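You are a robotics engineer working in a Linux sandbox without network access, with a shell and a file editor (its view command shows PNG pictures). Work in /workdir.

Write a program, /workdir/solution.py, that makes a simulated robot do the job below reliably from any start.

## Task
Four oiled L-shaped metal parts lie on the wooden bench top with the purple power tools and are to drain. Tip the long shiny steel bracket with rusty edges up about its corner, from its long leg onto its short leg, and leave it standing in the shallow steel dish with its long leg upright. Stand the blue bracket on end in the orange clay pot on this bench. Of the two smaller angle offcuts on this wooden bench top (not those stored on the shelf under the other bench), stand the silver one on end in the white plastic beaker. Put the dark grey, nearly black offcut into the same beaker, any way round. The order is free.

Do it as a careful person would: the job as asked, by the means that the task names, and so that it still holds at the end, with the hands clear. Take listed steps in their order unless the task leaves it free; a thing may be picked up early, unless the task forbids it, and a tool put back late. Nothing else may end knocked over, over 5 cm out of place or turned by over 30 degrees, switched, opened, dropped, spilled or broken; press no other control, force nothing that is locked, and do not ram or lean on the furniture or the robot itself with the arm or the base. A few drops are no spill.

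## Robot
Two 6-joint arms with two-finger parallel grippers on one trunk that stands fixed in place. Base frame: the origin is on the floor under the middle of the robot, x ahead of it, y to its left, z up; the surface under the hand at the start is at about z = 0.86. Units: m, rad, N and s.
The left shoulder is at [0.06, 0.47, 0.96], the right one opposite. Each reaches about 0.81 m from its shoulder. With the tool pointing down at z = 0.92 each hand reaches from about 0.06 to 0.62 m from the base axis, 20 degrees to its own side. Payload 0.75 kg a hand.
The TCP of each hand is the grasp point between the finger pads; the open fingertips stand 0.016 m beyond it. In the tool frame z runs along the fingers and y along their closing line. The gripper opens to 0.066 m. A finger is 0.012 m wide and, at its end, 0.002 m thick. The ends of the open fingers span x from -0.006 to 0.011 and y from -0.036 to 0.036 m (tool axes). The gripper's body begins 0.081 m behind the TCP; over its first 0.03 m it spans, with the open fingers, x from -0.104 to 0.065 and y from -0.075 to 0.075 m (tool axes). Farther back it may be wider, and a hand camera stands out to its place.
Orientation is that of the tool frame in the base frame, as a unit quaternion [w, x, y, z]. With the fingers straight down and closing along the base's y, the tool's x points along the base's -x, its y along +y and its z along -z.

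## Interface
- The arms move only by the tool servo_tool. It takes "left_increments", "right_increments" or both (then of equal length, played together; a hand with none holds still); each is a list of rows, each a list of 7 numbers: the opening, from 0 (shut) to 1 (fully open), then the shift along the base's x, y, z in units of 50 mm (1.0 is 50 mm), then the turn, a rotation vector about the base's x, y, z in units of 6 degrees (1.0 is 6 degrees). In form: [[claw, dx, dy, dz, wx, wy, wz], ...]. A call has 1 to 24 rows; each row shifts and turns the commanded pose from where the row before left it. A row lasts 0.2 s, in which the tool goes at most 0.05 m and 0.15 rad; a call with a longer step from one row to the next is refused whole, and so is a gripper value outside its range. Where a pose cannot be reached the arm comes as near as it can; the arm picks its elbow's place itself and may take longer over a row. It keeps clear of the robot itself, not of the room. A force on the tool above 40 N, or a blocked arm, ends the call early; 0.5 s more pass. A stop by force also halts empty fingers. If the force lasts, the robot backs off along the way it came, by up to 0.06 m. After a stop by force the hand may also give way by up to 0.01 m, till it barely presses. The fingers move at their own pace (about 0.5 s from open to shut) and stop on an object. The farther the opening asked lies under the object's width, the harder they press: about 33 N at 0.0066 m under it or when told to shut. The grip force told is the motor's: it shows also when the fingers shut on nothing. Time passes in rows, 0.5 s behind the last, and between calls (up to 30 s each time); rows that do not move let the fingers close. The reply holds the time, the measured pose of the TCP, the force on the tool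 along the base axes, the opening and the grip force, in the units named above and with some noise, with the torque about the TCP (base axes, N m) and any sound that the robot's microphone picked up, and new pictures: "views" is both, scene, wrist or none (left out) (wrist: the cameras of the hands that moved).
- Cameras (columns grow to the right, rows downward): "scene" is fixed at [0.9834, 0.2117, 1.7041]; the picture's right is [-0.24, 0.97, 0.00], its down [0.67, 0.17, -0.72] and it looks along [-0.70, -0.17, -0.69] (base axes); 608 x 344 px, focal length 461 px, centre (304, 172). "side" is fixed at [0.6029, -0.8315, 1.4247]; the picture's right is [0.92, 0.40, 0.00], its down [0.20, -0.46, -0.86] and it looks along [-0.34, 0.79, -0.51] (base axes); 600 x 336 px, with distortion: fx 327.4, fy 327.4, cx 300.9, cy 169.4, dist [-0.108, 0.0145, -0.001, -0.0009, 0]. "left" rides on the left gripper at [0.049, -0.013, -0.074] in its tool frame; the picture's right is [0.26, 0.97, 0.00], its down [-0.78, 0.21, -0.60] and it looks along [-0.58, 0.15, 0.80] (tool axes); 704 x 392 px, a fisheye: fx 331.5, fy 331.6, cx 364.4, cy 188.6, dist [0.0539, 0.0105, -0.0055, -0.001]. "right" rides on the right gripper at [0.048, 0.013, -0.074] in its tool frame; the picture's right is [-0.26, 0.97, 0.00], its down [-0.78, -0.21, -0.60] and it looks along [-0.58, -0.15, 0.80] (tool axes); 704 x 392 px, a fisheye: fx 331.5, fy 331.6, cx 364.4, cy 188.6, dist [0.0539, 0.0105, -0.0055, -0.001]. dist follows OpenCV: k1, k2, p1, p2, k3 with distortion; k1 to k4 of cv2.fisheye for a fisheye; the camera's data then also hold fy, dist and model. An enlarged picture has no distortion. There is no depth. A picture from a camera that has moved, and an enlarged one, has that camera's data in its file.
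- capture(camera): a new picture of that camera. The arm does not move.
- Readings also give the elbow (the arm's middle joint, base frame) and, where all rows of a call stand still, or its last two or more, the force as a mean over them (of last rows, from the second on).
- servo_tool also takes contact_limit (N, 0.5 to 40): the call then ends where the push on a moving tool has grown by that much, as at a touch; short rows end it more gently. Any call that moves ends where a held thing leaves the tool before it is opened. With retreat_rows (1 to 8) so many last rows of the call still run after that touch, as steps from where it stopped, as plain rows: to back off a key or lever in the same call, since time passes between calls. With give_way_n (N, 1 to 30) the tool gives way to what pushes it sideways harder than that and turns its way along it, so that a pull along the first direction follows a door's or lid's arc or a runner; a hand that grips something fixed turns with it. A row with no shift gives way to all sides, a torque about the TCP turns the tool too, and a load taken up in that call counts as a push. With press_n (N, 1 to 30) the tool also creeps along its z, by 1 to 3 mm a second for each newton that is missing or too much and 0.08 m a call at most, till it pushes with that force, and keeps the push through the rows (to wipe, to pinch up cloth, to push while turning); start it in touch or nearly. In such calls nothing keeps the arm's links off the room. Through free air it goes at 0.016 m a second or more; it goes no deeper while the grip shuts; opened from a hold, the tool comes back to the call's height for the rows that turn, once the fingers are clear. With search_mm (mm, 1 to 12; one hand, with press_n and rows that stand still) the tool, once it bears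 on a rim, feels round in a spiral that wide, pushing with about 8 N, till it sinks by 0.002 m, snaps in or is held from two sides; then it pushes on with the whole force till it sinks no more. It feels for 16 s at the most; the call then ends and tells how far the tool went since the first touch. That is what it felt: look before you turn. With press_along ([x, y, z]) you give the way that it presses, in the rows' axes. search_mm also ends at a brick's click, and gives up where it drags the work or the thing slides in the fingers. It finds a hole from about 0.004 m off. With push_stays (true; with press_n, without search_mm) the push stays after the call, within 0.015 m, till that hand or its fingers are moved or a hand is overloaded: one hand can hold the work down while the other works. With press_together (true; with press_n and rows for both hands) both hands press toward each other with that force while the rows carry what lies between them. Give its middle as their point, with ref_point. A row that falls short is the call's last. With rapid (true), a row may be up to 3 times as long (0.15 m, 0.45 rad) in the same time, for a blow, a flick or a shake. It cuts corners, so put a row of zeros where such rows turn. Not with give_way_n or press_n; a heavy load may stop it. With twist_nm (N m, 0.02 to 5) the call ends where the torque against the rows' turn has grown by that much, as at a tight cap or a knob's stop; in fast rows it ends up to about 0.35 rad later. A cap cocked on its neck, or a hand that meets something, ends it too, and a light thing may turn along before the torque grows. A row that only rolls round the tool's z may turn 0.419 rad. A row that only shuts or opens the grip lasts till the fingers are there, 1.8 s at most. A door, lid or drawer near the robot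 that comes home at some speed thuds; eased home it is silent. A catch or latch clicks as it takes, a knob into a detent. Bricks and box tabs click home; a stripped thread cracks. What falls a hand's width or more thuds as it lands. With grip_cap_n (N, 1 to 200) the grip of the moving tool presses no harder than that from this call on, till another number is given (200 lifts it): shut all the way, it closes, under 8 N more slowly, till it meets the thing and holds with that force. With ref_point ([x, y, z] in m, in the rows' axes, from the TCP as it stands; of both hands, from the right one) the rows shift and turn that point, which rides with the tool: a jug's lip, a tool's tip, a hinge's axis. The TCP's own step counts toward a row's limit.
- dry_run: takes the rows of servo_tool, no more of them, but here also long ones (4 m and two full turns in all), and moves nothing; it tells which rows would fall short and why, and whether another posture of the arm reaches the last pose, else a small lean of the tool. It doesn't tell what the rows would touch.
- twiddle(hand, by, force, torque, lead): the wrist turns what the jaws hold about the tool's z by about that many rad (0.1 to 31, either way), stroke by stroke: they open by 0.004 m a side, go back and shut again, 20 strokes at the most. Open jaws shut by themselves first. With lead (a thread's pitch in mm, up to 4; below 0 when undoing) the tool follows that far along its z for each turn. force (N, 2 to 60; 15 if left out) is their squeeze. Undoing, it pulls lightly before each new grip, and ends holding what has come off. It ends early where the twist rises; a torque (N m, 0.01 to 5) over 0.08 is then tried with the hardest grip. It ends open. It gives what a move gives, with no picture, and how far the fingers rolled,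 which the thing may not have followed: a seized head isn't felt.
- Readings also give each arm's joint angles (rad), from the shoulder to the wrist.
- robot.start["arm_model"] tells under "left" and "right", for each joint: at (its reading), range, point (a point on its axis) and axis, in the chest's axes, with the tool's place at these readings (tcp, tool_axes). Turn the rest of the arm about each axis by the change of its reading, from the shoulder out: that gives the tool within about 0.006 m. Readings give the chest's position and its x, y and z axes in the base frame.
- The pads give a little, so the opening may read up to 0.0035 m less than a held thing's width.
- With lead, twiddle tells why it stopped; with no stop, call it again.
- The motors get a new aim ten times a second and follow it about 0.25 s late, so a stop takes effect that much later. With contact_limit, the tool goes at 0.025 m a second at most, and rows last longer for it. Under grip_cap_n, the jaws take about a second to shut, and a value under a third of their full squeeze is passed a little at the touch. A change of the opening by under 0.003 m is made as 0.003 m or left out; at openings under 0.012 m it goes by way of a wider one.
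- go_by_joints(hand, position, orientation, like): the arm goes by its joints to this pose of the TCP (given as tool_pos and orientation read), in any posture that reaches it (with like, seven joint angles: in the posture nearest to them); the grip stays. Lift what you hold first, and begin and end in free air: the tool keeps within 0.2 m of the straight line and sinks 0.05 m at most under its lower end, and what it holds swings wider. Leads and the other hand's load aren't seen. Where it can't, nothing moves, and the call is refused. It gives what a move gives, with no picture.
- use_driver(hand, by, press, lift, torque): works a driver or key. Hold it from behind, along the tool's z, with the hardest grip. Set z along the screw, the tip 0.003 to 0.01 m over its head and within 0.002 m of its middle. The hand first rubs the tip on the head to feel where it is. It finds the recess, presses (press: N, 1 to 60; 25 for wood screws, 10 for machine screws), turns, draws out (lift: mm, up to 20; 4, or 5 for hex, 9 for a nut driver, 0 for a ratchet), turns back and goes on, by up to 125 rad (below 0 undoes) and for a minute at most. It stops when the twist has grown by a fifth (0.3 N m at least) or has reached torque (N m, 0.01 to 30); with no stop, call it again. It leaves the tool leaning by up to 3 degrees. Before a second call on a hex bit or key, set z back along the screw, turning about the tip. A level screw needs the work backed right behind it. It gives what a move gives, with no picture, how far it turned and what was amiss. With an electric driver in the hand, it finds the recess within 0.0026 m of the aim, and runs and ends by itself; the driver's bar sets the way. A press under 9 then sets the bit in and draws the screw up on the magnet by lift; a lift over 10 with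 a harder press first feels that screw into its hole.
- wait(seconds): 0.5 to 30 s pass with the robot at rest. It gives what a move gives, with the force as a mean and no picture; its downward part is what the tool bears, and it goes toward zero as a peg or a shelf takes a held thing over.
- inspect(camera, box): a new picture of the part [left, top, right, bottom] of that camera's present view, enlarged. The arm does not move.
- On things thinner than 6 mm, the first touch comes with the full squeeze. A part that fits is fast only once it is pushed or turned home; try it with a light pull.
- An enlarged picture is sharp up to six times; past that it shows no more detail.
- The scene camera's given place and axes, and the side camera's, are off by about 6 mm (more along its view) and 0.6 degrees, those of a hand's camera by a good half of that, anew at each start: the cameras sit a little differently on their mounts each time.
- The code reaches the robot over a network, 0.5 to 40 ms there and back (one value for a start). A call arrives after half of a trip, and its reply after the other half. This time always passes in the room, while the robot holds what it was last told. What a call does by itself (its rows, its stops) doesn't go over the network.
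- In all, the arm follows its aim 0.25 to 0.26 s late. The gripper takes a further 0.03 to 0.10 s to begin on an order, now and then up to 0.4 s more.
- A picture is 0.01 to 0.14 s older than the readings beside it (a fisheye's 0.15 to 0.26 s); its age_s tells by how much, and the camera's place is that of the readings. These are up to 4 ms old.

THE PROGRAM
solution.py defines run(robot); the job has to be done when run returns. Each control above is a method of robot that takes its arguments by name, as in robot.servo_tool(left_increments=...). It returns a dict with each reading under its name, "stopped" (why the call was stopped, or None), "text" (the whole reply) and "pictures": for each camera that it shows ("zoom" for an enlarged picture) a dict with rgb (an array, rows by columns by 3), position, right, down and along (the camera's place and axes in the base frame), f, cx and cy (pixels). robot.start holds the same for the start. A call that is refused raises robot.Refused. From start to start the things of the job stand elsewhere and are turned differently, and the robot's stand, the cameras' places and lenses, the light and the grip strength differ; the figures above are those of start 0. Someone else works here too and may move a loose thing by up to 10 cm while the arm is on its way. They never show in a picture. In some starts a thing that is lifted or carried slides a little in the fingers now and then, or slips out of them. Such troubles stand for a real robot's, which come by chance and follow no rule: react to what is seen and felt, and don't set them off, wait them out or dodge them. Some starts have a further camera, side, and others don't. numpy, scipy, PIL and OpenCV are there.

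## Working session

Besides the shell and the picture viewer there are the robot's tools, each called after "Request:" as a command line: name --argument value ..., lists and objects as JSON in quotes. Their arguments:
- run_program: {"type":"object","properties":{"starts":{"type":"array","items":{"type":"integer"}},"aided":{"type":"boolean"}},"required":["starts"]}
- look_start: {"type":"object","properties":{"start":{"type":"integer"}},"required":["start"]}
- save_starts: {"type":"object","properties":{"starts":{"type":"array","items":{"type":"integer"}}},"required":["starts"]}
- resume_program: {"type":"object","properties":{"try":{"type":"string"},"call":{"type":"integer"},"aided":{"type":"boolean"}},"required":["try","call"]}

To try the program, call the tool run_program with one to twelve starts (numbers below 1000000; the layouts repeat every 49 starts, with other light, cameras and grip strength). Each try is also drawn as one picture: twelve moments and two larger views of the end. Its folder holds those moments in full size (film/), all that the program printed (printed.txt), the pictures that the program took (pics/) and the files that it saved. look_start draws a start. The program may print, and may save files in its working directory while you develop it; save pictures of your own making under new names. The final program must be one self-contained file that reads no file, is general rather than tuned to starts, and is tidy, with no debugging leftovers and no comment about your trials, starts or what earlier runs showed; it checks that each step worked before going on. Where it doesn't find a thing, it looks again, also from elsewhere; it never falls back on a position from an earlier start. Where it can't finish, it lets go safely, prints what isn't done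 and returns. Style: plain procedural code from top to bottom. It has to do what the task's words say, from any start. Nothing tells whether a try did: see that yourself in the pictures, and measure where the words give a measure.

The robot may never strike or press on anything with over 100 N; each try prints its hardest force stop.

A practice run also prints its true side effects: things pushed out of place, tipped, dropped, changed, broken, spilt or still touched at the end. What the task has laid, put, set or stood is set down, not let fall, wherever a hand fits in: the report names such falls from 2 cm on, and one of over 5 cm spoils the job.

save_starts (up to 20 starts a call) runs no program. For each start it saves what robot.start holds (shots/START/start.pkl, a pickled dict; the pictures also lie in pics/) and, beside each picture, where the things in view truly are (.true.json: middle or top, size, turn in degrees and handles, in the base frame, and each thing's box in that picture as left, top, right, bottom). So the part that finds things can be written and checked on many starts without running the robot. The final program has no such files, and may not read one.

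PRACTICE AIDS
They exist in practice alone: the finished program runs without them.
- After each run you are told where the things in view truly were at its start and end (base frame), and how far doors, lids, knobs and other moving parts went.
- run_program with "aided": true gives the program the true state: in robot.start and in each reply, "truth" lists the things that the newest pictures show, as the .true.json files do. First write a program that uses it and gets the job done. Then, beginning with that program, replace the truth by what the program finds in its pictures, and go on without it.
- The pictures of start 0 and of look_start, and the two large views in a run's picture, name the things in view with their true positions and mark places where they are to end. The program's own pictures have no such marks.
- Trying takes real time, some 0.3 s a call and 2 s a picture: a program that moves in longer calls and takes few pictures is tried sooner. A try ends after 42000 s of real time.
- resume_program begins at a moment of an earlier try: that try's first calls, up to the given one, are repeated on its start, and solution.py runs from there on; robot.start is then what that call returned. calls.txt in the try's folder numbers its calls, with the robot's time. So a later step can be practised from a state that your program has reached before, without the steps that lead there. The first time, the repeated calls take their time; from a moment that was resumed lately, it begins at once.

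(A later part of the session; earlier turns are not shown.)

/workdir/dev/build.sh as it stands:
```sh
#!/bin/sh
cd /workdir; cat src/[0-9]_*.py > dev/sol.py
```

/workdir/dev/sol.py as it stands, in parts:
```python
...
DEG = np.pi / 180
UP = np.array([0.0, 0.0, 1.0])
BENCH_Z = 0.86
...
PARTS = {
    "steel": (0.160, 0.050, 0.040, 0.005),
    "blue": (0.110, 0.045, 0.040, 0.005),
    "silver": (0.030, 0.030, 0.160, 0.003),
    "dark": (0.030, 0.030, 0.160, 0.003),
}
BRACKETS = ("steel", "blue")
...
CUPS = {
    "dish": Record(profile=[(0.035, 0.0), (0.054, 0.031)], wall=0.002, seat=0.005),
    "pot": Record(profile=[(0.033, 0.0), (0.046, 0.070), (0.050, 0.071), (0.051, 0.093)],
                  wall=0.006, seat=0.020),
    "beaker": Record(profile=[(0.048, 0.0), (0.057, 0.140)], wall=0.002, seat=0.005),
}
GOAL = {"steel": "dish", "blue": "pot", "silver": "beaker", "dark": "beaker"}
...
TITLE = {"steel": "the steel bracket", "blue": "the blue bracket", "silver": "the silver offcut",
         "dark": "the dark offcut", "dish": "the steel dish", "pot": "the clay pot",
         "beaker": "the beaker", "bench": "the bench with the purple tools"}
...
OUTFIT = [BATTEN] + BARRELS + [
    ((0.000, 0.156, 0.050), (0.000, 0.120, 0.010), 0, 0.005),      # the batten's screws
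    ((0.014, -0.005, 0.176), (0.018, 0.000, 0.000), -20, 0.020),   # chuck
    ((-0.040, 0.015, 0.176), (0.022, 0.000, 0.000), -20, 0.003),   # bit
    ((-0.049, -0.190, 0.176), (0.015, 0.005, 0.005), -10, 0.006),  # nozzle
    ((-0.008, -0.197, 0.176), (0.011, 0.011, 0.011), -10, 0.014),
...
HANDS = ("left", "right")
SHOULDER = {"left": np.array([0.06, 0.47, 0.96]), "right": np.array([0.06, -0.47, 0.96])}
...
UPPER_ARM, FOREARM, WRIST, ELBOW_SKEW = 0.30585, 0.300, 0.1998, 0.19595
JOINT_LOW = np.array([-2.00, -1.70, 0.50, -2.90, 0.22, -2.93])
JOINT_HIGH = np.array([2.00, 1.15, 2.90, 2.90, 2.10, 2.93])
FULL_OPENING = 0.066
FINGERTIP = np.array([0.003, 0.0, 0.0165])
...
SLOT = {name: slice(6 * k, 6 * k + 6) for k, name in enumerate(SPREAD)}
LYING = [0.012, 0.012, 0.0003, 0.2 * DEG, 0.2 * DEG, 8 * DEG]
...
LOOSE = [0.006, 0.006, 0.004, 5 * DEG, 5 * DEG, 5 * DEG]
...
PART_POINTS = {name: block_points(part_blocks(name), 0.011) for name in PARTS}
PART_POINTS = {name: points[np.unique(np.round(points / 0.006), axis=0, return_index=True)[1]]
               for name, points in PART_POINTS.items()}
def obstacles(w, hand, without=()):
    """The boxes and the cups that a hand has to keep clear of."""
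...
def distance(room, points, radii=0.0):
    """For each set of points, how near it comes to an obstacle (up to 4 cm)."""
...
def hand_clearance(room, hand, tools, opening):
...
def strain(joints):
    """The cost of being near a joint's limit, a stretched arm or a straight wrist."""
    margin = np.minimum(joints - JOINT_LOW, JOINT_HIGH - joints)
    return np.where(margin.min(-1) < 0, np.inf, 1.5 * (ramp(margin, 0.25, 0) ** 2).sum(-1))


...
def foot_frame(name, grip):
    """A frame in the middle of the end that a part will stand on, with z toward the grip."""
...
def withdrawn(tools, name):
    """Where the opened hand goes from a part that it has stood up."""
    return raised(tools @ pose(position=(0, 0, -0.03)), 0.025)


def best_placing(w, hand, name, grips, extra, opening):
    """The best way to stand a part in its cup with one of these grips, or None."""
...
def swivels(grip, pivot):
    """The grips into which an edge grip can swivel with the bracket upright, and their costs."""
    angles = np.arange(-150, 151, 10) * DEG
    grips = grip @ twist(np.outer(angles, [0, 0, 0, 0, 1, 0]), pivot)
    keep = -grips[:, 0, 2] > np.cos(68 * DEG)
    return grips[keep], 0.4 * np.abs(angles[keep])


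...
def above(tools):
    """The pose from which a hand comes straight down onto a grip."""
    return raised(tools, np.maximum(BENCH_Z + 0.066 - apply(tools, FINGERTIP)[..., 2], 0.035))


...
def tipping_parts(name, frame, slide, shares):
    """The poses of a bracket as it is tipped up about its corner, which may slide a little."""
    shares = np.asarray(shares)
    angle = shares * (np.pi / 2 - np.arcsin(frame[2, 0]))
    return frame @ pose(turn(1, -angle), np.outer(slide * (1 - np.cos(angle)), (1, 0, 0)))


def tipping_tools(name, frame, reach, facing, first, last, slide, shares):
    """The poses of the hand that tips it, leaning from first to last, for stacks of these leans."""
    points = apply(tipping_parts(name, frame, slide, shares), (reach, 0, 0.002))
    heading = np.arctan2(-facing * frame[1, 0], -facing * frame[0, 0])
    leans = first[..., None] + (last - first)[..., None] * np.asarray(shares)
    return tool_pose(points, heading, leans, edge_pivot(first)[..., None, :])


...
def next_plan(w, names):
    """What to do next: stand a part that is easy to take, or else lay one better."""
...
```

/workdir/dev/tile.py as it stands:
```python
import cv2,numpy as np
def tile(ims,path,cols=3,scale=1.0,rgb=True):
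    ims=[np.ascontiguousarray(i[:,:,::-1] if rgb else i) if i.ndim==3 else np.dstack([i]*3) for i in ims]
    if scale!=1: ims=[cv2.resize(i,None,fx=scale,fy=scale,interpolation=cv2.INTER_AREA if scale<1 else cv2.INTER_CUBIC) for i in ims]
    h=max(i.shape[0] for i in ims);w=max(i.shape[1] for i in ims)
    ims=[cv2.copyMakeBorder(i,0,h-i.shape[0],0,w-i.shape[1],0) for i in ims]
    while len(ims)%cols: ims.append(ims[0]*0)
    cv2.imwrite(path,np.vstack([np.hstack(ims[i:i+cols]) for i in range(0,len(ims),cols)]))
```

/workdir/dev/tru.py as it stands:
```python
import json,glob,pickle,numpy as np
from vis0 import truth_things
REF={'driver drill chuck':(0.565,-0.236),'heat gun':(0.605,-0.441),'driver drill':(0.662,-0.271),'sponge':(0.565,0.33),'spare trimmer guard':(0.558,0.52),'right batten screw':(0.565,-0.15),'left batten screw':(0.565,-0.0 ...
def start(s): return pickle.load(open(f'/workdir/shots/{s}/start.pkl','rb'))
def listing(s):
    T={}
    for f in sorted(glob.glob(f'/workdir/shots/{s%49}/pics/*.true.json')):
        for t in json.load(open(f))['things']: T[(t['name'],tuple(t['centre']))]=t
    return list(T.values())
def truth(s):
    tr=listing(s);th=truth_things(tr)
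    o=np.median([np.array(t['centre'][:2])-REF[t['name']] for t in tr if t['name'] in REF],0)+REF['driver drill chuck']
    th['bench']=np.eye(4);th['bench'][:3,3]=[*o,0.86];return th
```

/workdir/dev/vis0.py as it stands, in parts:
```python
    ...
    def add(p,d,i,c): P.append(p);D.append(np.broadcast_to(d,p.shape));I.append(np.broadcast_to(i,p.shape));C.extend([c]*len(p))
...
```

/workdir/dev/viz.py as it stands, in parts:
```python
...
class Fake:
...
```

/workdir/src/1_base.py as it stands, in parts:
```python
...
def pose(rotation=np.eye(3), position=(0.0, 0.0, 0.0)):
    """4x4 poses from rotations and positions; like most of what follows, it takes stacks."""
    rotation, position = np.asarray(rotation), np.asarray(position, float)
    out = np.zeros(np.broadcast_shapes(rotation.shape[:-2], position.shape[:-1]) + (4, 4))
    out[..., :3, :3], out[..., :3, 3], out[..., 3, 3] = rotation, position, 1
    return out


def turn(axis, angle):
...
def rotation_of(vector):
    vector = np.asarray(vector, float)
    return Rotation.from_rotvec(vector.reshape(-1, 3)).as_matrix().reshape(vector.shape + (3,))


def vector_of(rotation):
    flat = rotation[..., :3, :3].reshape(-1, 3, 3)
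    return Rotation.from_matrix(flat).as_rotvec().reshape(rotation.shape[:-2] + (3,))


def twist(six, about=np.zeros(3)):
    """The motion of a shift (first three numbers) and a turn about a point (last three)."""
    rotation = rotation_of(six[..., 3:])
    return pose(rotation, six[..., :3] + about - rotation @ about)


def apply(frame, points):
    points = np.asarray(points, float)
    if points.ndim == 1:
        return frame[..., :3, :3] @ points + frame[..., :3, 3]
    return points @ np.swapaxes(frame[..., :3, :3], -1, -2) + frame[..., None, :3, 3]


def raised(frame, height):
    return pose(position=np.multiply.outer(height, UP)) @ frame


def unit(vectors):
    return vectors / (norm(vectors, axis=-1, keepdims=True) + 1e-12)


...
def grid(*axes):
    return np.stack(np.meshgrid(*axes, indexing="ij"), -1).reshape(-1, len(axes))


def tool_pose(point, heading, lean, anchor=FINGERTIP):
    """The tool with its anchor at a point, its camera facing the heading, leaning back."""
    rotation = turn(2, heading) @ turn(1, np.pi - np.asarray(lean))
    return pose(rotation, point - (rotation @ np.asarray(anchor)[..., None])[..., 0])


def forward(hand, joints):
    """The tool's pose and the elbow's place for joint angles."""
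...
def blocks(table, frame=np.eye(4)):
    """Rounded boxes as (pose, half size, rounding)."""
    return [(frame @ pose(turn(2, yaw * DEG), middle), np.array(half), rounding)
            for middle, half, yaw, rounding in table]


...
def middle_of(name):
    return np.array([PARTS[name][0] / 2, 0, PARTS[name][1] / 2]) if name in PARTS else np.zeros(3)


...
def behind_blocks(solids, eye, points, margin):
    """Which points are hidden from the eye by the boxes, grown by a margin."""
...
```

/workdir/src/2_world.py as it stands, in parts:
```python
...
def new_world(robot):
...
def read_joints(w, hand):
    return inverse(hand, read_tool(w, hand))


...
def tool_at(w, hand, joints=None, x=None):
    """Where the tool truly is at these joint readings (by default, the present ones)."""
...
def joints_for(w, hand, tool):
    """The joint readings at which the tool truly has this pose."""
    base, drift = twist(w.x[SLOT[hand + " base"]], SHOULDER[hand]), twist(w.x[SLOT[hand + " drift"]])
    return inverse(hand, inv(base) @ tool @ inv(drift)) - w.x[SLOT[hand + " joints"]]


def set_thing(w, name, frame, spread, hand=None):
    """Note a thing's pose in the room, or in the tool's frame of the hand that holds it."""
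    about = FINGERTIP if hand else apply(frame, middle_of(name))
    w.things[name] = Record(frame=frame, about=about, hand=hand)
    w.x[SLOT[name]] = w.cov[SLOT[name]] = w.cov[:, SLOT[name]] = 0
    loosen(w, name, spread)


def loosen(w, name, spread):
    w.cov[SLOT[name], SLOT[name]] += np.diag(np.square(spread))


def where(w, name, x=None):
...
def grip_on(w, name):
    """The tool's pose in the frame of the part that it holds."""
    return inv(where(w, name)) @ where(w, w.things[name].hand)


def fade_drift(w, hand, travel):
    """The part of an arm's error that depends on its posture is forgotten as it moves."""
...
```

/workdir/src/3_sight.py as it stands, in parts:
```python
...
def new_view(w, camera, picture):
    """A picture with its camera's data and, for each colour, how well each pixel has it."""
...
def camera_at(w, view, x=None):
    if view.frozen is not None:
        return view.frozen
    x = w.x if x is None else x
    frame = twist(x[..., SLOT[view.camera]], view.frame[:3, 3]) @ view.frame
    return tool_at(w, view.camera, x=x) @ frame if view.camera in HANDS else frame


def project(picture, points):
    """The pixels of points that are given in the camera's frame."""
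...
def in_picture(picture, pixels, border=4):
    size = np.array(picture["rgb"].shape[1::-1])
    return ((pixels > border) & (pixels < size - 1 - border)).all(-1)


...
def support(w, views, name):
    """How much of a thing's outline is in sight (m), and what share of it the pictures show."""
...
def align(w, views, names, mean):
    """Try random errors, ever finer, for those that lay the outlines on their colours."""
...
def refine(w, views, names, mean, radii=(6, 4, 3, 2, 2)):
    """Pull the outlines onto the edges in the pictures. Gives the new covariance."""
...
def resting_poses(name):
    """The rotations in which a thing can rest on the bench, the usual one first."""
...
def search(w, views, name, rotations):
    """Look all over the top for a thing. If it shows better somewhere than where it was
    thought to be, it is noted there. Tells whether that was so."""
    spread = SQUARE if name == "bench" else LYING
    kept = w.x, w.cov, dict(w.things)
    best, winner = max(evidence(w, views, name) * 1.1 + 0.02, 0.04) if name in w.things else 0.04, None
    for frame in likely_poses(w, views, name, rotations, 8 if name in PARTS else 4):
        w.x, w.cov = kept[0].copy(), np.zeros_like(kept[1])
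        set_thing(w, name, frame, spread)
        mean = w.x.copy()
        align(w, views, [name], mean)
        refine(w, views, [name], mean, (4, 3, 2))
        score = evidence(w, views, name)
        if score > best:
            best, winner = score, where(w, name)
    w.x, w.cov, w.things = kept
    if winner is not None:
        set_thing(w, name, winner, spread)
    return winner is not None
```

```bash
cd /workdir; python3 - <<'E'
p='src/3_sight.py';s=open(p).read()
s=s.replace("w.x, w.cov = kept[0].copy(), np.zeros_like(kept[1])","w.x, w.cov = kept[0].copy(), kept[1].copy()")
s+='''def update(w, views, names):
    """Fit the named things and the cameras to new pictures, and keep the result."""
    mean = w.x.copy()
    align(w, views, names, mean)
    w.cov = refine(w, views, names, mean)
    for name, thing in w.things.items():
        frame = twist(w.x[SLOT[name]], thing.about) @ thing.frame
        w.things[name] = Record(frame=frame, hand=thing.hand,
                                about=thing.about if thing.hand else apply(frame, middle_of(name)))
        w.x[SLOT[name]] = 0


'''
open(p,'w').write(s)
E
cat > src/5_move.py <<'E'
# ---------------------------------------------------------------- moving

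class Setback(Exception):
    """A step didn't go as planned; the hand gets clear and the step is planned anew."""


def dead_band(hand, joints):
    """How far each joint trails its command because of friction."""
    reach = norm(apply(forward(hand, joints)[0], (0, 0, -WRIST))[:2] - SHOULDER[hand][:2])
    return np.array([0.18, 0.25 + 1.6 * reach, 0.3, 0.15, 0.15, 0.1]) * DEG


def send(w, hand, rows, **options):
    arm = w.arms[hand]
    before = read_joints(w, hand)
    rows = [[float(np.clip(arm.opening / FULL_OPENING, 0, 1)), *map(float, row)] for row in rows]
    w.reply = w.robot.servo_tool(**{hand + "_increments": rows}, **options)
    fade_drift(w, hand, norm(read_joints(w, hand) - before))
    if w.reply["stopped"]:
        arm.aim, arm.slack = read_joints(w, hand), np.zeros(6)
        raise Setback(w.reply["stopped"])


def play(w, hand, path, speed, start=None, take_up=True):
    """Move through these joint readings at so many metres a row. The path is counted from the
    present readings, so that an error left over is made good, unless a start is given."""
    arm = w.arms[hand]
    here = read_joints(w, hand) if start is None else start
    command, commands = here + arm.slack * dead_band(hand, here), []
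    last = forward(hand, command)[0]
    for joints in path:
        ends = forward(hand, np.linspace(here, joints, 5))[0]
        steps = max(norm(np.diff(ends[:, :3, 3], axis=0), axis=1).sum() / speed,
                    np.abs(joints - here).max() / (4.5 * speed), 1)
        for step in np.linspace(here, joints, int(np.ceil(steps - 0.2)) + 1)[1:]:
            if take_up:
                arm.slack = np.clip(arm.slack + (step - here) / (0.12 * DEG), -1, 1)
            here = step
            commands.append(here + arm.slack * dead_band(hand, here))
    rows = []
    for tool in forward(hand, np.array(commands))[0]:
        row = np.append((tool[:3, 3] - last[:3, 3]) / 0.05, vector_of(tool @ inv(last)) / (6 * DEG))
        pieces = int(max(norm(row[:3]) / 0.9, norm(row[3:]) / 1.35)) + 1
        rows += [row / pieces] * pieces
        last = tool
    rows.append(np.zeros(6))
    arm.aim = here
    for k in range(0, len(rows), 24):
        send(w, hand, rows[k:k + 24])


def lag(w, hand, point=FINGERTIP):
    """How far a point of the tool is from where it was sent."""
    return apply(where(w, hand), point) - apply(tool_at(w, hand, w.arms[hand].aim), point)


def move_through(w, hand, tools, speed, start=None):
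    path = joints_for(w, hand, np.array(tools))
    steps = np.diff(np.vstack([read_joints(w, hand), path]), axis=0)
    if (np.minimum(path - JOINT_LOW, JOINT_HIGH - path) < -0.11).any() or np.abs(steps).max() > 1.0:
        raise Setback("out of the arm's reach")
    play(w, hand, path, speed, start)


def move_straight(w, hand, tool, speed=0.012):
    here = where(w, hand)
    six = np.append(tool[:3, 3] - here[:3, 3], vector_of(tool @ inv(here)))
    count = int(max(norm(six[:3]) / speed, norm(six[3:]) / 0.06)) + 1
    move_through(w, hand, twist(np.outer(np.arange(1, count + 1) / count, six), here[:3, 3]) @ here, speed)


def settle(w, hand, tool, point=FINGERTIP, tolerance=0.0018):
    """Nudge the joints until a point of the tool is where it should be."""
    goal = joints_for(w, hand, tool)
    for _ in range(6):
        here, now = read_joints(w, hand), where(w, hand)
        if norm(apply(now, point) - apply(tool, point)) < tolerance and norm(vector_of(now @ inv(tool))) < DEG:
            break
        if np.abs(goal - here).max() > 0.25:
            raise Setback("the arm didn't get there")
        play(w, hand, [np.where(np.abs(goal - here) > 0.08 * DEG, goal, here)], 0.012)


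def set_fingers(w, hand, opening, rows=3, **options):
    w.arms[hand].opening = opening
    send(w, hand, np.zeros((rows, 6)), **options)


def touch_down(w, hand, tool, point, beyond=0.012):
    """Lower the tool toward a pose until it stops following, and leave it barely pressing."""
    arm = w.arms[hand]
    heights = [apply(where(w, hand), point)[2]]
    drop = heights[0] - apply(tool, point)[2]
    start = read_joints(w, hand) - joints_for(w, hand, raised(tool, drop))
    origin = read_joints(w, hand)
    for depth in np.arange(drop - 0.002, -beyond - 0.005, -0.002):
        play(w, hand, [joints_for(w, hand, raised(tool, depth)) + start], 0.01, origin)
        origin = arm.aim
        heights.append(apply(where(w, hand), point)[2])
        if len(heights) > 2 and heights[-3] - heights[-1] < 0.0009 and lag(w, hand, point)[2] > 0.004:
            back = joints_for(w, hand, raised(tool, depth + lag(w, hand, point)[2] - 0.001)) + start
            play(w, hand, [back], 0.01, origin, take_up=False)
            return
    raise Setback("felt nothing underneath")


def load_poses(name, grip, hanging, tools):
    """The poses of a held part; in an edge grip it hangs down between the fingertips."""
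    if not hanging:
        return tools @ inv(grip)
    weight = apply(inv(grip), (0.38 * PARTS[name][0], 0, 0.008)) - FINGERTIP
    angle = np.arctan2(-tools[:, 2, 0], -tools[:, 2, 2]) - np.arctan2(weight[0], weight[2])
    return tools @ twist(np.outer(angle, [0, 0, 0, 0, 1, 0]), FINGERTIP) @ inv(grip)


def find_path(w, hand, goal, load=None, hanging=False):
    """A clear way to the goal's joint readings, over a map of likely postures; or None."""
    room, opening = obstacles(w, hand), max(w.reply[hand + "_width"], w.arms[hand].opening)
    grip = grip_on(w, load) if load else None

    def clearance(tools):
        gaps = np.minimum(hand_clearance(room, hand, tools, opening), apply(tools, FINGERTIP)[:, 2] - BENCH_Z)
        if load:
            points = apply(load_poses(load, grip, hanging, tools), PART_POINTS[load])
            gaps = np.min([gaps, distance(room, points) - 0.005 * hanging, points[..., 2].min(-1) - BENCH_Z], 0)
        return np.where(hanging & (np.abs(tools[:, 2, 1]) > 0.35), -1, gaps)

    ends = np.array([read_joints(w, hand), goal])
    end_tools = tool_at(w, hand, ends)
    end_gaps = clearance(end_tools)

    def allowed(joints):
        tools = tool_at(w, hand, joints)
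        away = (norm(tools[:, None, :3, 3] - end_tools[:, :3, 3], axis=-1)
                + 0.1 * norm(tools[:, None, :3, :3] - end_tools[:, :3, :3], axis=(-1, -2)))
        return clearance(tools) >= np.minimum((end_gaps + 0.25 * away - 0.003).min(1), 0.022)

    lifted = np.array([raised(end_tools @ pose(position=(0, 0, -back)), height)
                       for back in (0, 0.04) for height in (0.025, 0.05, 0.09, 0.14, 0.2)])
    lifted = np.clip(joints_for(w, hand, lifted), JOINT_LOW, JOINT_HIGH)
    for count in (60, 400):
        picks, share = w.random.integers(len(lifted), size=(2, count)), w.random.random((count, 1))
        nodes = lifted[picks[0], 0] * share + lifted[picks[1], 1] * (1 - share)
        nodes += w.random.standard_normal((count, 6)) * w.random.random((count, 1)) * (0.3, 0.3, 0.3, 0.5, 0.4, 0.5)
        if hanging:
            tools = tool_at(w, hand, nodes)
            level = rotation_of(np.cross(UP, tools[:, :3, 1]) * tools[:, 2, 1:2])
            nodes = joints_for(w, hand, pose(level @ tools[:, :3, :3], tools[:, :3, 3]))
        nodes = np.vstack([lifted.reshape(-1, 6), np.clip(nodes, JOINT_LOW, JOINT_HIGH)])
        nodes = np.vstack([ends, nodes[allowed(nodes)]])
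        lengths = norm((nodes[:, None] - nodes) * (1.5, 1.5, 1.2, 0.5, 0.7, 0.35), axis=-1)
        graph, cleared = lengths ** 1.3 + 0.12, set()
        for _ in range(count + 150):
            total, previous = dijkstra(graph, indices=1, return_predecessors=True)
            if not np.isfinite(total[0]):
                break
            route = [0]
            while route[-1] != 1:
                route.append(previous[route[-1]])
            for i, j in set(zip(route, route[1:])) - cleared:
                if allowed(np.linspace(nodes[i], nodes[j], int(lengths[i, j] / 0.03) + 3)).all():
                    cleared.add((i, j))
                else:
                    graph[i, j] = graph[j, i] = 0
            if cleared.issuperset(zip(route, route[1:])):
                return nodes[route[1:]]
    return None


def travel(w, hand, tool, load=None, hanging=False):
    path = find_path(w, hand, joints_for(w, hand, tool), load, hanging)
    if path is None:
        raise Setback("no clear way")
    play(w, hand, path, 0.018 if load else 0.028)


def park(w, hand):
    """Take a hand up and out to its own side."""
    tool = tool_pose((0.29, 1.15 * SHOULDER[hand][1], 1.17), 0.0, 15 * DEG)
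    if norm(where(w, hand)[:3, 3] - tool[:3, 3]) > 0.05:
        travel(w, hand, tool)


# ---------------------------------------------------------------- looking

def zoom_on(w, camera, point, reach):
    """An enlarged view of a fixed camera around a point, or None if it doesn't see it."""
    picture = w.fixed[camera]
    axes = np.array([picture[k] for k in ("right", "down", "along")])
    local = axes @ (point - picture["position"])
    pixel, size = project(picture, local), np.array(picture["rgb"].shape[1::-1])
    if not in_picture(picture, pixel):
        return None
    half = np.minimum(reach * picture["f"] / norm(local) * size / size[1], size / 2)
    pixel = np.clip(pixel, half, size - half)
    box = [int(value) for value in np.append(pixel - half, pixel + half)]
    return new_view(w, camera, w.robot.inspect(camera=camera, box=box)["pictures"]["zoom"])


def take_views(w, hand, point, reach=0.13):
    views = [zoom_on(w, camera, point, reach) for camera in w.fixed]
    if hand:
        views.append(new_view(w, hand, w.robot.capture(camera=hand)["pictures"][hand]))
    return [view for view in views if view]


def freeze(w, views):
    for view in views:
        view.frozen = camera_at(w, view)
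    return views


def middle(w, name):
    return apply(where(w, name), middle_of(name) + (CUPS[name].profile[-1][1] / 2 * UP if name in CUPS else 0))


def observe(w, views, watched=()):
    """Bring what is known up to date with new pictures. The watched things, and any that
    don't show where they were, are sought all over the top. Gives those found elsewhere."""
    names = list(w.things) + [view.camera for view in views if view.camera in HANDS]
    before = w.x.copy(), w.cov.copy(), dict(w.things)
    update(w, views, names)
    moved = {}
    for name in list(w.things):
        seen, share = support(w, views, name)
        doubtful = seen > 0.15 and share < 0.4
        if name != "bench" and not w.things[name].hand and (doubtful or name in watched):
            old = where(w, name)
            if search(w, views, name, resting_poses(name)[:None if doubtful else 1]):
                moved[name] = old, where(w, name)
    if moved:
        w.x, w.cov, w.things = before
        for name, (old, new) in moved.items():
            for part in PARTS:
                if GOAL[part] == name and part in w.things and not w.things[part].hand and in_cup(w, part):
                    set_thing(w, part, pose(position=new[:3, 3] - old[:3, 3]) @ where(w, part), LOOSE)
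            set_thing(w, name, new, LYING)
        update(w, views, names)
    return list(moved)


def look(w, hand, watched, point=None):
    views = take_views(w, hand, middle(w, watched[0]) if point is None else point)
    observe(w, views, watched)
    return views


def viewpoints(w, hand, point):
    """Poses from which a hand's camera sees a point between the open fingers, the best first."""
    heading, lean, height = grid(np.arange(-180, 180, 15) * DEG, np.arange(-20, 51, 10) * DEG, [1.10, 1.14, 1.18]).T
    rotation = tool_pose(np.zeros(3), heading, lean)[:, :3, :3]
    sight = rotation @ unit(np.array([-0.55, 0, 0.83]))
    eye = point + sight * ((height + 0.08 - point[2]) / np.minimum(sight[:, 2], -0.1))[:, None]
    tools = pose(rotation, eye - rotation @ (0.049, 0, -0.074))
    joints = joints_for(w, hand, tools)
    costs = strain(joints) + 12 * norm(eye - point, axis=1) + 0.25 * np.abs(joints - read_joints(w, hand)).sum(1)
    good = np.isfinite(costs)
    tools, costs, eye = tools[good], costs[good], eye[good]
    costs[hand_clearance(obstacles(w, hand), hand, tools, FULL_OPENING) < 0.035] = np.inf
    around = point + grid([-0.05, 0, 0.05], [-0.05, 0, 0.05], [0.01])
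    outfit = blocks(OUTFIT[1:], where(w, "bench"))
    costs += [4 * behind_blocks(outfit, place, around, 0.005).mean() for place in eye]
    return tools[np.argsort(costs)[:np.isfinite(costs).sum()]]


def go_and_see(w, hand, point, watched=(), rank=0):
    """Look at a point with a hand's camera from nearby. Gives the views, if it can get there."""
    tools = viewpoints(w, hand, point)
    if not len(tools):
        return []
    w.arms[hand].opening = FULL_OPENING
    travel(w, hand, tools[min(rank, len(tools) - 1)])
    views = take_views(w, hand, point, 0.15)
    observe(w, views, watched)
    return freeze(w, views)


SEARCH_ORDER = ("bench", "pot", "beaker", "blue", "dark", "dish", "steel", "silver")


def survey(w):
    """Find everything with the fixed cameras, then with both hands, which calibrates these."""
    pictures = w.robot.start["pictures"]
    fixed = [new_view(w, camera, pictures[camera]) for camera in w.fixed]
    for name in SEARCH_ORDER:
        if "bench" in w.things or name == "bench":
            if search(w, fixed, name, [np.eye(3)]):
                update(w, fixed, [name])
    views = [new_view(w, hand, pictures[hand]) for hand in HANDS]
    if "bench" not in w.things and not search(w, views, "bench", [np.eye(3)]):
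        return
    for view in views:
        update(w, [view], list(w.things) + [view.camera])
    views = freeze(w, fixed + views)
    for rank in (0, 12, 40):
        for hand, places in (("right", (0.08, -0.2)), ("left", (0.2, 0.48))):
            for y in places:
                views += go_and_see(w, hand, apply(where(w, "bench"), (-0.17, y, 0.02)), rank=rank)
            park(w, hand)
        for name in SEARCH_ORDER[1:]:
            if name not in w.things or support(w, views, name)[1] < 0.62:
                w.things.pop(name, None)
        for name in SEARCH_ORDER[1:]:
            if name not in w.things and search(w, views, name, [np.eye(3)]):
                update(w, views, [name])
        if len(w.things) == len(SEARCH_ORDER):
            return


E
cat > src/6_task.py <<'E'
# ---------------------------------------------------------------- the steps

def long_axis(name, frame):
    return frame[:3, 0] if name in BRACKETS else frame[:3, 1]


def in_cup(w, name):
    """Whether a part is on end with its lower end down in its cup."""
    frame, cup = where(w, name), CUPS[GOAL[name]]
    points = apply(inv(where(w, GOAL[name])) @ frame, PART_POINTS[name])
    low = points[points[:, 2] < points[:, 2].min() + 0.012].mean(0)
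    return (abs(long_axis(name, frame)[2]) > np.cos((10 if name == "steel" else 35) * DEG)
            and norm(low[:2]) < cup.profile[0][0] and low[2] < cup.seat + 0.025)


def shifted(before, after, name):
    """How far the farthest point of a thing has gone between two poses."""
    points = PART_POINTS.get(name, np.zeros((1, 3)))
    return norm(apply(before, points) - apply(after, points), axis=1).max()


def still_held(w, hand, name):
    """Check by the opening that the part is between the fingers."""
    if abs(w.reply[hand + "_width"] - w.arms[hand].holding) > max(0.0012, 0.15 * w.arms[hand].holding):
        raise Setback(TITLE[name] + " has slipped out")


def pick(w, plan):
    """Bring the hand over the part, look, come down on it and grip it."""
    hand, name, planned = plan.hand, plan.name, where(w, plan.name)

    def target():
        look(w, hand, [name])
        if shifted(planned, where(w, name), name) > 0.012:
            raise Setback(TITLE[name] + " isn't where it was")
        return where(w, name) @ plan.grip

    park(w, HANDS[1 - HANDS.index(hand)])
    w.arms[hand].opening = FULL_OPENING
    travel(w, hand, above(planned @ plan.grip))
    tool = target()
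    w.arms[hand].opening = plan.opening
    move_straight(w, hand, raised(tool, 0.028))
    settle(w, hand, raised(tool, 0.028))
    tool = target()
    if plan.kind == "tip":
        move_straight(w, hand, raised(tool, 0.007), 0.008)
        settle(w, hand, raised(tool, 0.007))
        touch_down(w, hand, tool, FINGERTIP)
    else:
        move_straight(w, hand, tool, 0.008)
        settle(w, hand, tool)
    set_fingers(w, hand, 0.0, 5, grip_cap_n=200)
    width, thickness = w.reply[hand + "_width"], PARTS[name][2 if plan.kind == "tip" else 3]
    if not thickness - 0.0022 < width < thickness + 0.003:
        raise Setback("the fingers missed " + TITLE[name])
    w.arms[hand].holding = width
    frame = inv(where(w, hand)) @ where(w, name)
    square = rotation_of(np.cross((inv(plan.grip)[:3, :3] @ plan.grip[:3, :3])[:, 1], frame[:3, :3] @ plan.grip[:3, 1]))
    frame = pose(square.T, FINGERTIP - square.T @ FINGERTIP) @ frame
    frame[1, 3] += inv(plan.grip)[1, 3] - (frame @ plan.grip)[1, 3] - inv(plan.grip)[1, 3]
    set_thing(w, name, frame, [0.002, 0.0007, 0.002, 1.5 * DEG, 2 * DEG, 1.5 * DEG], hand)


def check_load(w, hand, name, hanging, watched=(), point=None):
    """See how the part sits in the fingers now."""
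    still_held(w, hand, name)
    loosen(w, name, [0.003, 0.0003, 0.003, DEG, (7 if hanging else 3) * DEG, DEG])
    return look(w, hand, [name, *watched], point)


def tip_up(w, plan):
    """Swing the gripped end up around the bracket's corner until the short leg lies flat."""
    hand, name = plan.hand, plan.name
    frame, tool = where(w, name), where(w, plan.hand)
    lying = pose(turn(2, np.arctan2(frame[1, 0], frame[0, 0])), np.append(frame[:2, 3], BENCH_Z))
    reach = apply(inv(lying) @ tool, plan.pivot)[0]
    shares = np.linspace(0, 1, 25)
    tools = tipping_tools(name, lying, reach, plan.facing, plan.first, plan.last, plan.slide, shares)
    parts = tipping_parts(name, lying, plan.slide, shares)
    for first, last in ((1, 8), (9, 17), (18, 24)):
        move_through(w, hand, tools[first:last + 1], 0.01)
        still_held(w, hand, name)
        set_thing(w, name, inv(tools[last]) @ parts[last], [0.003, 0.001, 0.003, 2 * DEG, 4 * DEG, 2 * DEG], hand)
    views = check_load(w, hand, name, True)
    move_straight(w, hand, raised(where(w, hand), 0.025))
    return views


def let_go(w, hand, name, wide):
    """Loosen the grip by degrees, so that the part settles before the fingers leave it."""
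    for force in (10, 3):
        set_fingers(w, hand, 0.0, 3, grip_cap_n=force)
    frame = where(w, name)
    set_fingers(w, hand, w.reply[hand + "_width"] + 0.005)
    set_thing(w, name, frame, LOOSE)
    set_fingers(w, hand, wide, grip_cap_n=200)


def stand_in_cup(w, hand, name, pivot=None):
    """Carry the held part over its cup, lower it until it stands, and let go."""
    cup, hanging = GOAL[name], pivot is not None
    wide = FULL_OPENING if hanging else 0.016
    for _ in range(4):
        grip = grip_on(w, name)
        grips, extra = swivels(grip, pivot) if hanging else (grip[None], 0.0)
        placing = best_placing(w, hand, name, grips, extra, wide)
        if not placing:
            raise Setback("no way into " + TITLE[cup])
        cup_was = where(w, cup)
        stood = placing.foot @ inv(placing.foot_frame)
        hover = raised(cup_was @ stood @ placing.grip, placing.lift)
        travel(w, hand, hover, name, hanging)
        if hanging:
            frame = load_poses(name, grip, True, where(w, hand)[None])[0]
            set_thing(w, name, inv(where(w, hand)) @ frame, [0.002, 0.001, 0.002, DEG, 6 * DEG, DEG], hand)
        rim = apply(cup_was, (0, 0, CUPS[cup].profile[-1][1] + 0.03))
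        check_load(w, hand, name, hanging, [cup], rim)
        if shifted(cup_was, where(w, cup), cup) < 0.01 and shifted(inv(placing.grip), inv(grip_on(w, name)), name) < 0.04:
            break
    else:
        raise Setback("can't line up with " + TITLE[cup])

    def lower_to(height, tolerance):
        """Bring the part's foot to a height over its place, the part upright."""
        grip = grip_on(w, name)
        frame = pose(position=where(w, cup)[:3, 3]) @ pose(cup_was[:3, :3]) @ stood
        tool, foot = raised(frame @ grip, height), apply(inv(grip), placing.foot_frame[:3, 3])
        move_straight(w, hand, tool, 0.01)
        settle(w, hand, tool, foot, tolerance)
        still_held(w, hand, name)
        return frame @ grip, foot

    for _ in range(3):
        tool, foot = lower_to(placing.lift - 0.006, 0.002)
        expected = where(w, name)
        check_load(w, hand, name, hanging, [cup], rim)
        if shifted(cup_was, where(w, cup), cup) > 0.015:
            raise Setback(TITLE[cup] + " isn't where it was")
        if shifted(expected, where(w, name), name) < 0.004:
            break
    tool, foot = lower_to(0.012, 0.0015)
    touch_down(w, hand, tool, foot, 0.022)
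    let_go(w, hand, name, wide)
    move_straight(w, hand, withdrawn(where(w, hand), name), 0.008)


def lay_down(w, hand, name, spot):
    """Lay the held part on the bench."""
    tool = spot @ grip_on(w, name)
    travel(w, hand, above(tool), name)
    check_load(w, hand, name, False)
    if distance(obstacles(w, hand), apply(spot[None], PART_POINTS[name]))[0] < 0.008:
        raise Setback("the place is taken")
    level = grip_on(w, name)
    droop = BENCH_Z - apply(tool @ inv(level), PART_POINTS[name])[:, 2].min()
    move_straight(w, hand, raised(tool, 0.008 + max(droop, 0)), 0.01)
    touch_down(w, hand, tool, FINGERTIP, 0.015)
    let_go(w, hand, name, 0.022)
    set_thing(w, name, spot, LYING)
    move_straight(w, hand, above(where(w, hand)))
    look(w, hand, [name])


def carry_out(w, plan):
    hand, name = plan.hand, plan.name
    pick(w, plan)
    if plan.kind == "tip":
        tip_up(w, plan)
    else:
        move_straight(w, hand, above(where(w, hand)), 0.01)
        check_load(w, hand, name, False)
    if plan.kind == "shift":
        lay_down(w, hand, name, plan.spot)
    else:
        stand_in_cup(w, hand, name, plan.pivot if plan.kind == "tip" else None)
        go_and_see(w, hand, middle(w, name), [name])


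def recover(w, plan):
    """After a setback: free the hand, take it up and look at the part again."""
    hand, name = plan.hand, plan.name
    if w.things[name].hand:
        set_thing(w, name, where(w, name), LOOSE)
    set_fingers(w, hand, max(plan.opening, w.reply[hand + "_width"]), grip_cap_n=200)
    move_straight(w, hand, above(where(w, hand)))
    go_and_see(w, hand, middle(w, name), [name])


def run(robot):
    w = new_world(robot)
    survey(w)
    for _ in range(20):
        left = [name for name in PARTS if name in w.things and GOAL[name] in w.things and not in_cup(w, name)]
        plan = next_plan(w, left) if left else None
        if not plan:
            break
        try:
            carry_out(w, plan)
        except Setback as setback:
            print("Setback:", setback)
            recover(w, plan)
    for hand in HANDS:
        park(w, hand)
E
dev/build.sh; cd dev; cat >> tru.py <<'E'
_t=truth
def truth(s):
    import warnings
    with warnings.catch_warnings():
        warnings.simplefilter('ignore');th=_t(s)
    th['bench'][:2,3]=pickle.load(open('/workdir/dev/bench.pkl','rb'))[s%49];return th
E
cat > plan49.py <<'E'
from viz import *
import tru,time
def sim(s):
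    st=tru.start(s);w=S.new_world(Fake(st))
    for n,T in tru.truth(s).items(): S.set_thing(w,n,T,[0]*6)
    left=list(S.PARTS);out=[];t=time.time()
    for k in range(10):
        if not left: break
        p=S.next_plan(w,left)
        if not p: out.append('NONE:'+','.join(left));break
        if p.kind=='shift': S.set_thing(w,p.name,p.spot,[0]*6);out.append('SHIFT %s %s %.1f'%(p.name,p.hand[0],p.cost));continue
        if p.kind=='tip':
            F=S.where(w,p.name);T=S.tipping_tools(p.name,F,p.reach,p.facing,p.first,p.last,p.slide,[1.])[0];g=S.inv(S.tipping_parts(p.name,F,p.slide,[1.])[0])@T
            pl=S.best_placing(w,p.hand,p.name,*S.swivels(g,p.pivot),0.066);d='f%d %d>%d s%d'%(p.facing,round(p.first/S.DEG),round(p.last/S.DEG),p.slide*100)
        else: pl=S.best_placing(w,p.hand,p.name,p.grip[None],0.,0.016);d='l%d'%round(np.degrees(np.arccos(-p.grip[2,2])))
        if not pl: out.append('NOPLACE '+p.name);break
        S.set_thing(w,p.name,S.where(w,pl.cup)@pl.foot@S.inv(pl.foot_frame),[0]*6);left.remove(p.name);out.append('%s %s %.1f/%.1f %s'%(p.name,p.hand[0],p.cost,pl.cost,d))
    print(s,'%.0fs'%(time.time()-t),' | '.join(out),flush=True)
for s in eval(sys.argv[1]): sim(s)
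E
export OMP_NUM_THREADS=1 OPENBLAS_NUM_THREADS=1; (timeout 500 python3 plan49.py 'range(0,16,2)' > o1.txt 2>&1 &) ; timeout 500 python3 plan49.py 'range(1,16,2)' > o2.txt 2>&1; sleep 20; cat o1.txt o2.txt
```

```text
0 2s steel r 0.6/0.3 f1 40>-30 s0 | dark r 3.0/1.0 l40 | NOPLACE blue
2 12s steel r 2.1/0.7 f-1 30>45 s0 | blue l 3.4/0.3 f-1 0>-30 s0 | dark l 3.5/1.0 l30 | SHIFT silver r 6.8 | silver l 2.6/0.7 l45
4 10s steel r 1.7/0.4 f1 20>45 s0 | dark l 2.4/0.4 l45 | blue l 3.8/1.8 f1 20>60 s0 | silver l 6.0/2.4 l20
6 30s blue l 1.6/1.4 f1 10>-30 s0 | steel r 4.0/0.4 f-1 -20>45 s4 | silver l 5.7/1.7 l20 | SHIFT dark l 6.7 | dark l 2.4/0.5 l45
8 4s dark l 2.3/0.4 l45 | silver l 2.7/0.7 l45 | SHIFT steel r 1.8 | steel r 1.0/0.3 f1 0>-60 s0 | NONE:blue
10 3s dark l 2.4/0.4 l45 | silver l 2.7/0.4 l50 | steel r 3.4/0.3 f1 10>-60 s4 | SHIFT blue l 3.2 | blue l 1.4/1.8 f1 30>15 s0
1 12s silver l 2.3/0.4 l45 | SHIFT steel r 1.1 | steel r 0.6/0.3 f1 20>-60 s0 | SHIFT dark r 6.9 | dark l 2.5/0.6 l45 | NONE:blue
3 5s steel r 1.3/0.3 f1 -20>-60 s0 | silver l 2.3/0.4 l45 | dark l 2.5/0.6 l45 | SHIFT blue r 3.0 | blue l 1.6/1.7 f1 40>30 s0
5 5s dark l 3.4/1.0 l30 | steel r 3.6/0.3 f1 0>-60 s4 | silver l 3.9/0.8 l30 | SHIFT blue l 2.6 | blue l 1.8/1.7 f1 -20>0 s0
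7 1s steel r 1.6/0.3 f1 30>30 s0 | dark l 2.3/0.4 l40 | silver l 3.3/1.1 l35 | blue l 6.0/0.3 f1 10>30 s8
9 3s blue l 1.5/1.6 f1 20>0 s0 | dark l 2.3/0.4 l45 | silver l 3.6/1.4 l35 | SHIFT steel r 1.6 | steel r 0.9/0.3 f1 0>-60 s0
11 17s steel r 1.3/0.4 f1 40>30 s0 | SHIFT blue l 4.3 | blue l 1.4/1.8 f1 -30>-60 s0 | SHIFT silver l 6.8 | silver l 2.4/0.4 l40 | SHIFT dark r 7.2 | dark l 2.4/0.4 l45
13 13s steel r 1.3/0.6 f-1 -30>45 s0 | dark l 3.4/0.9 l30 | blue r 4.8/3.6 f-1 20>30 s0 | SHIFT silver r 6.7 | silver l 2.6/0.7 l45
15 7s steel r 1.0/0.2 f1 30>-15 s0 | dark l 2.3/0.4 l45 | silver l 2.4/0.5 l45 | SHIFT blue l 1.7 | blue l 0.7/1.5 f1 20>-60 s0
```

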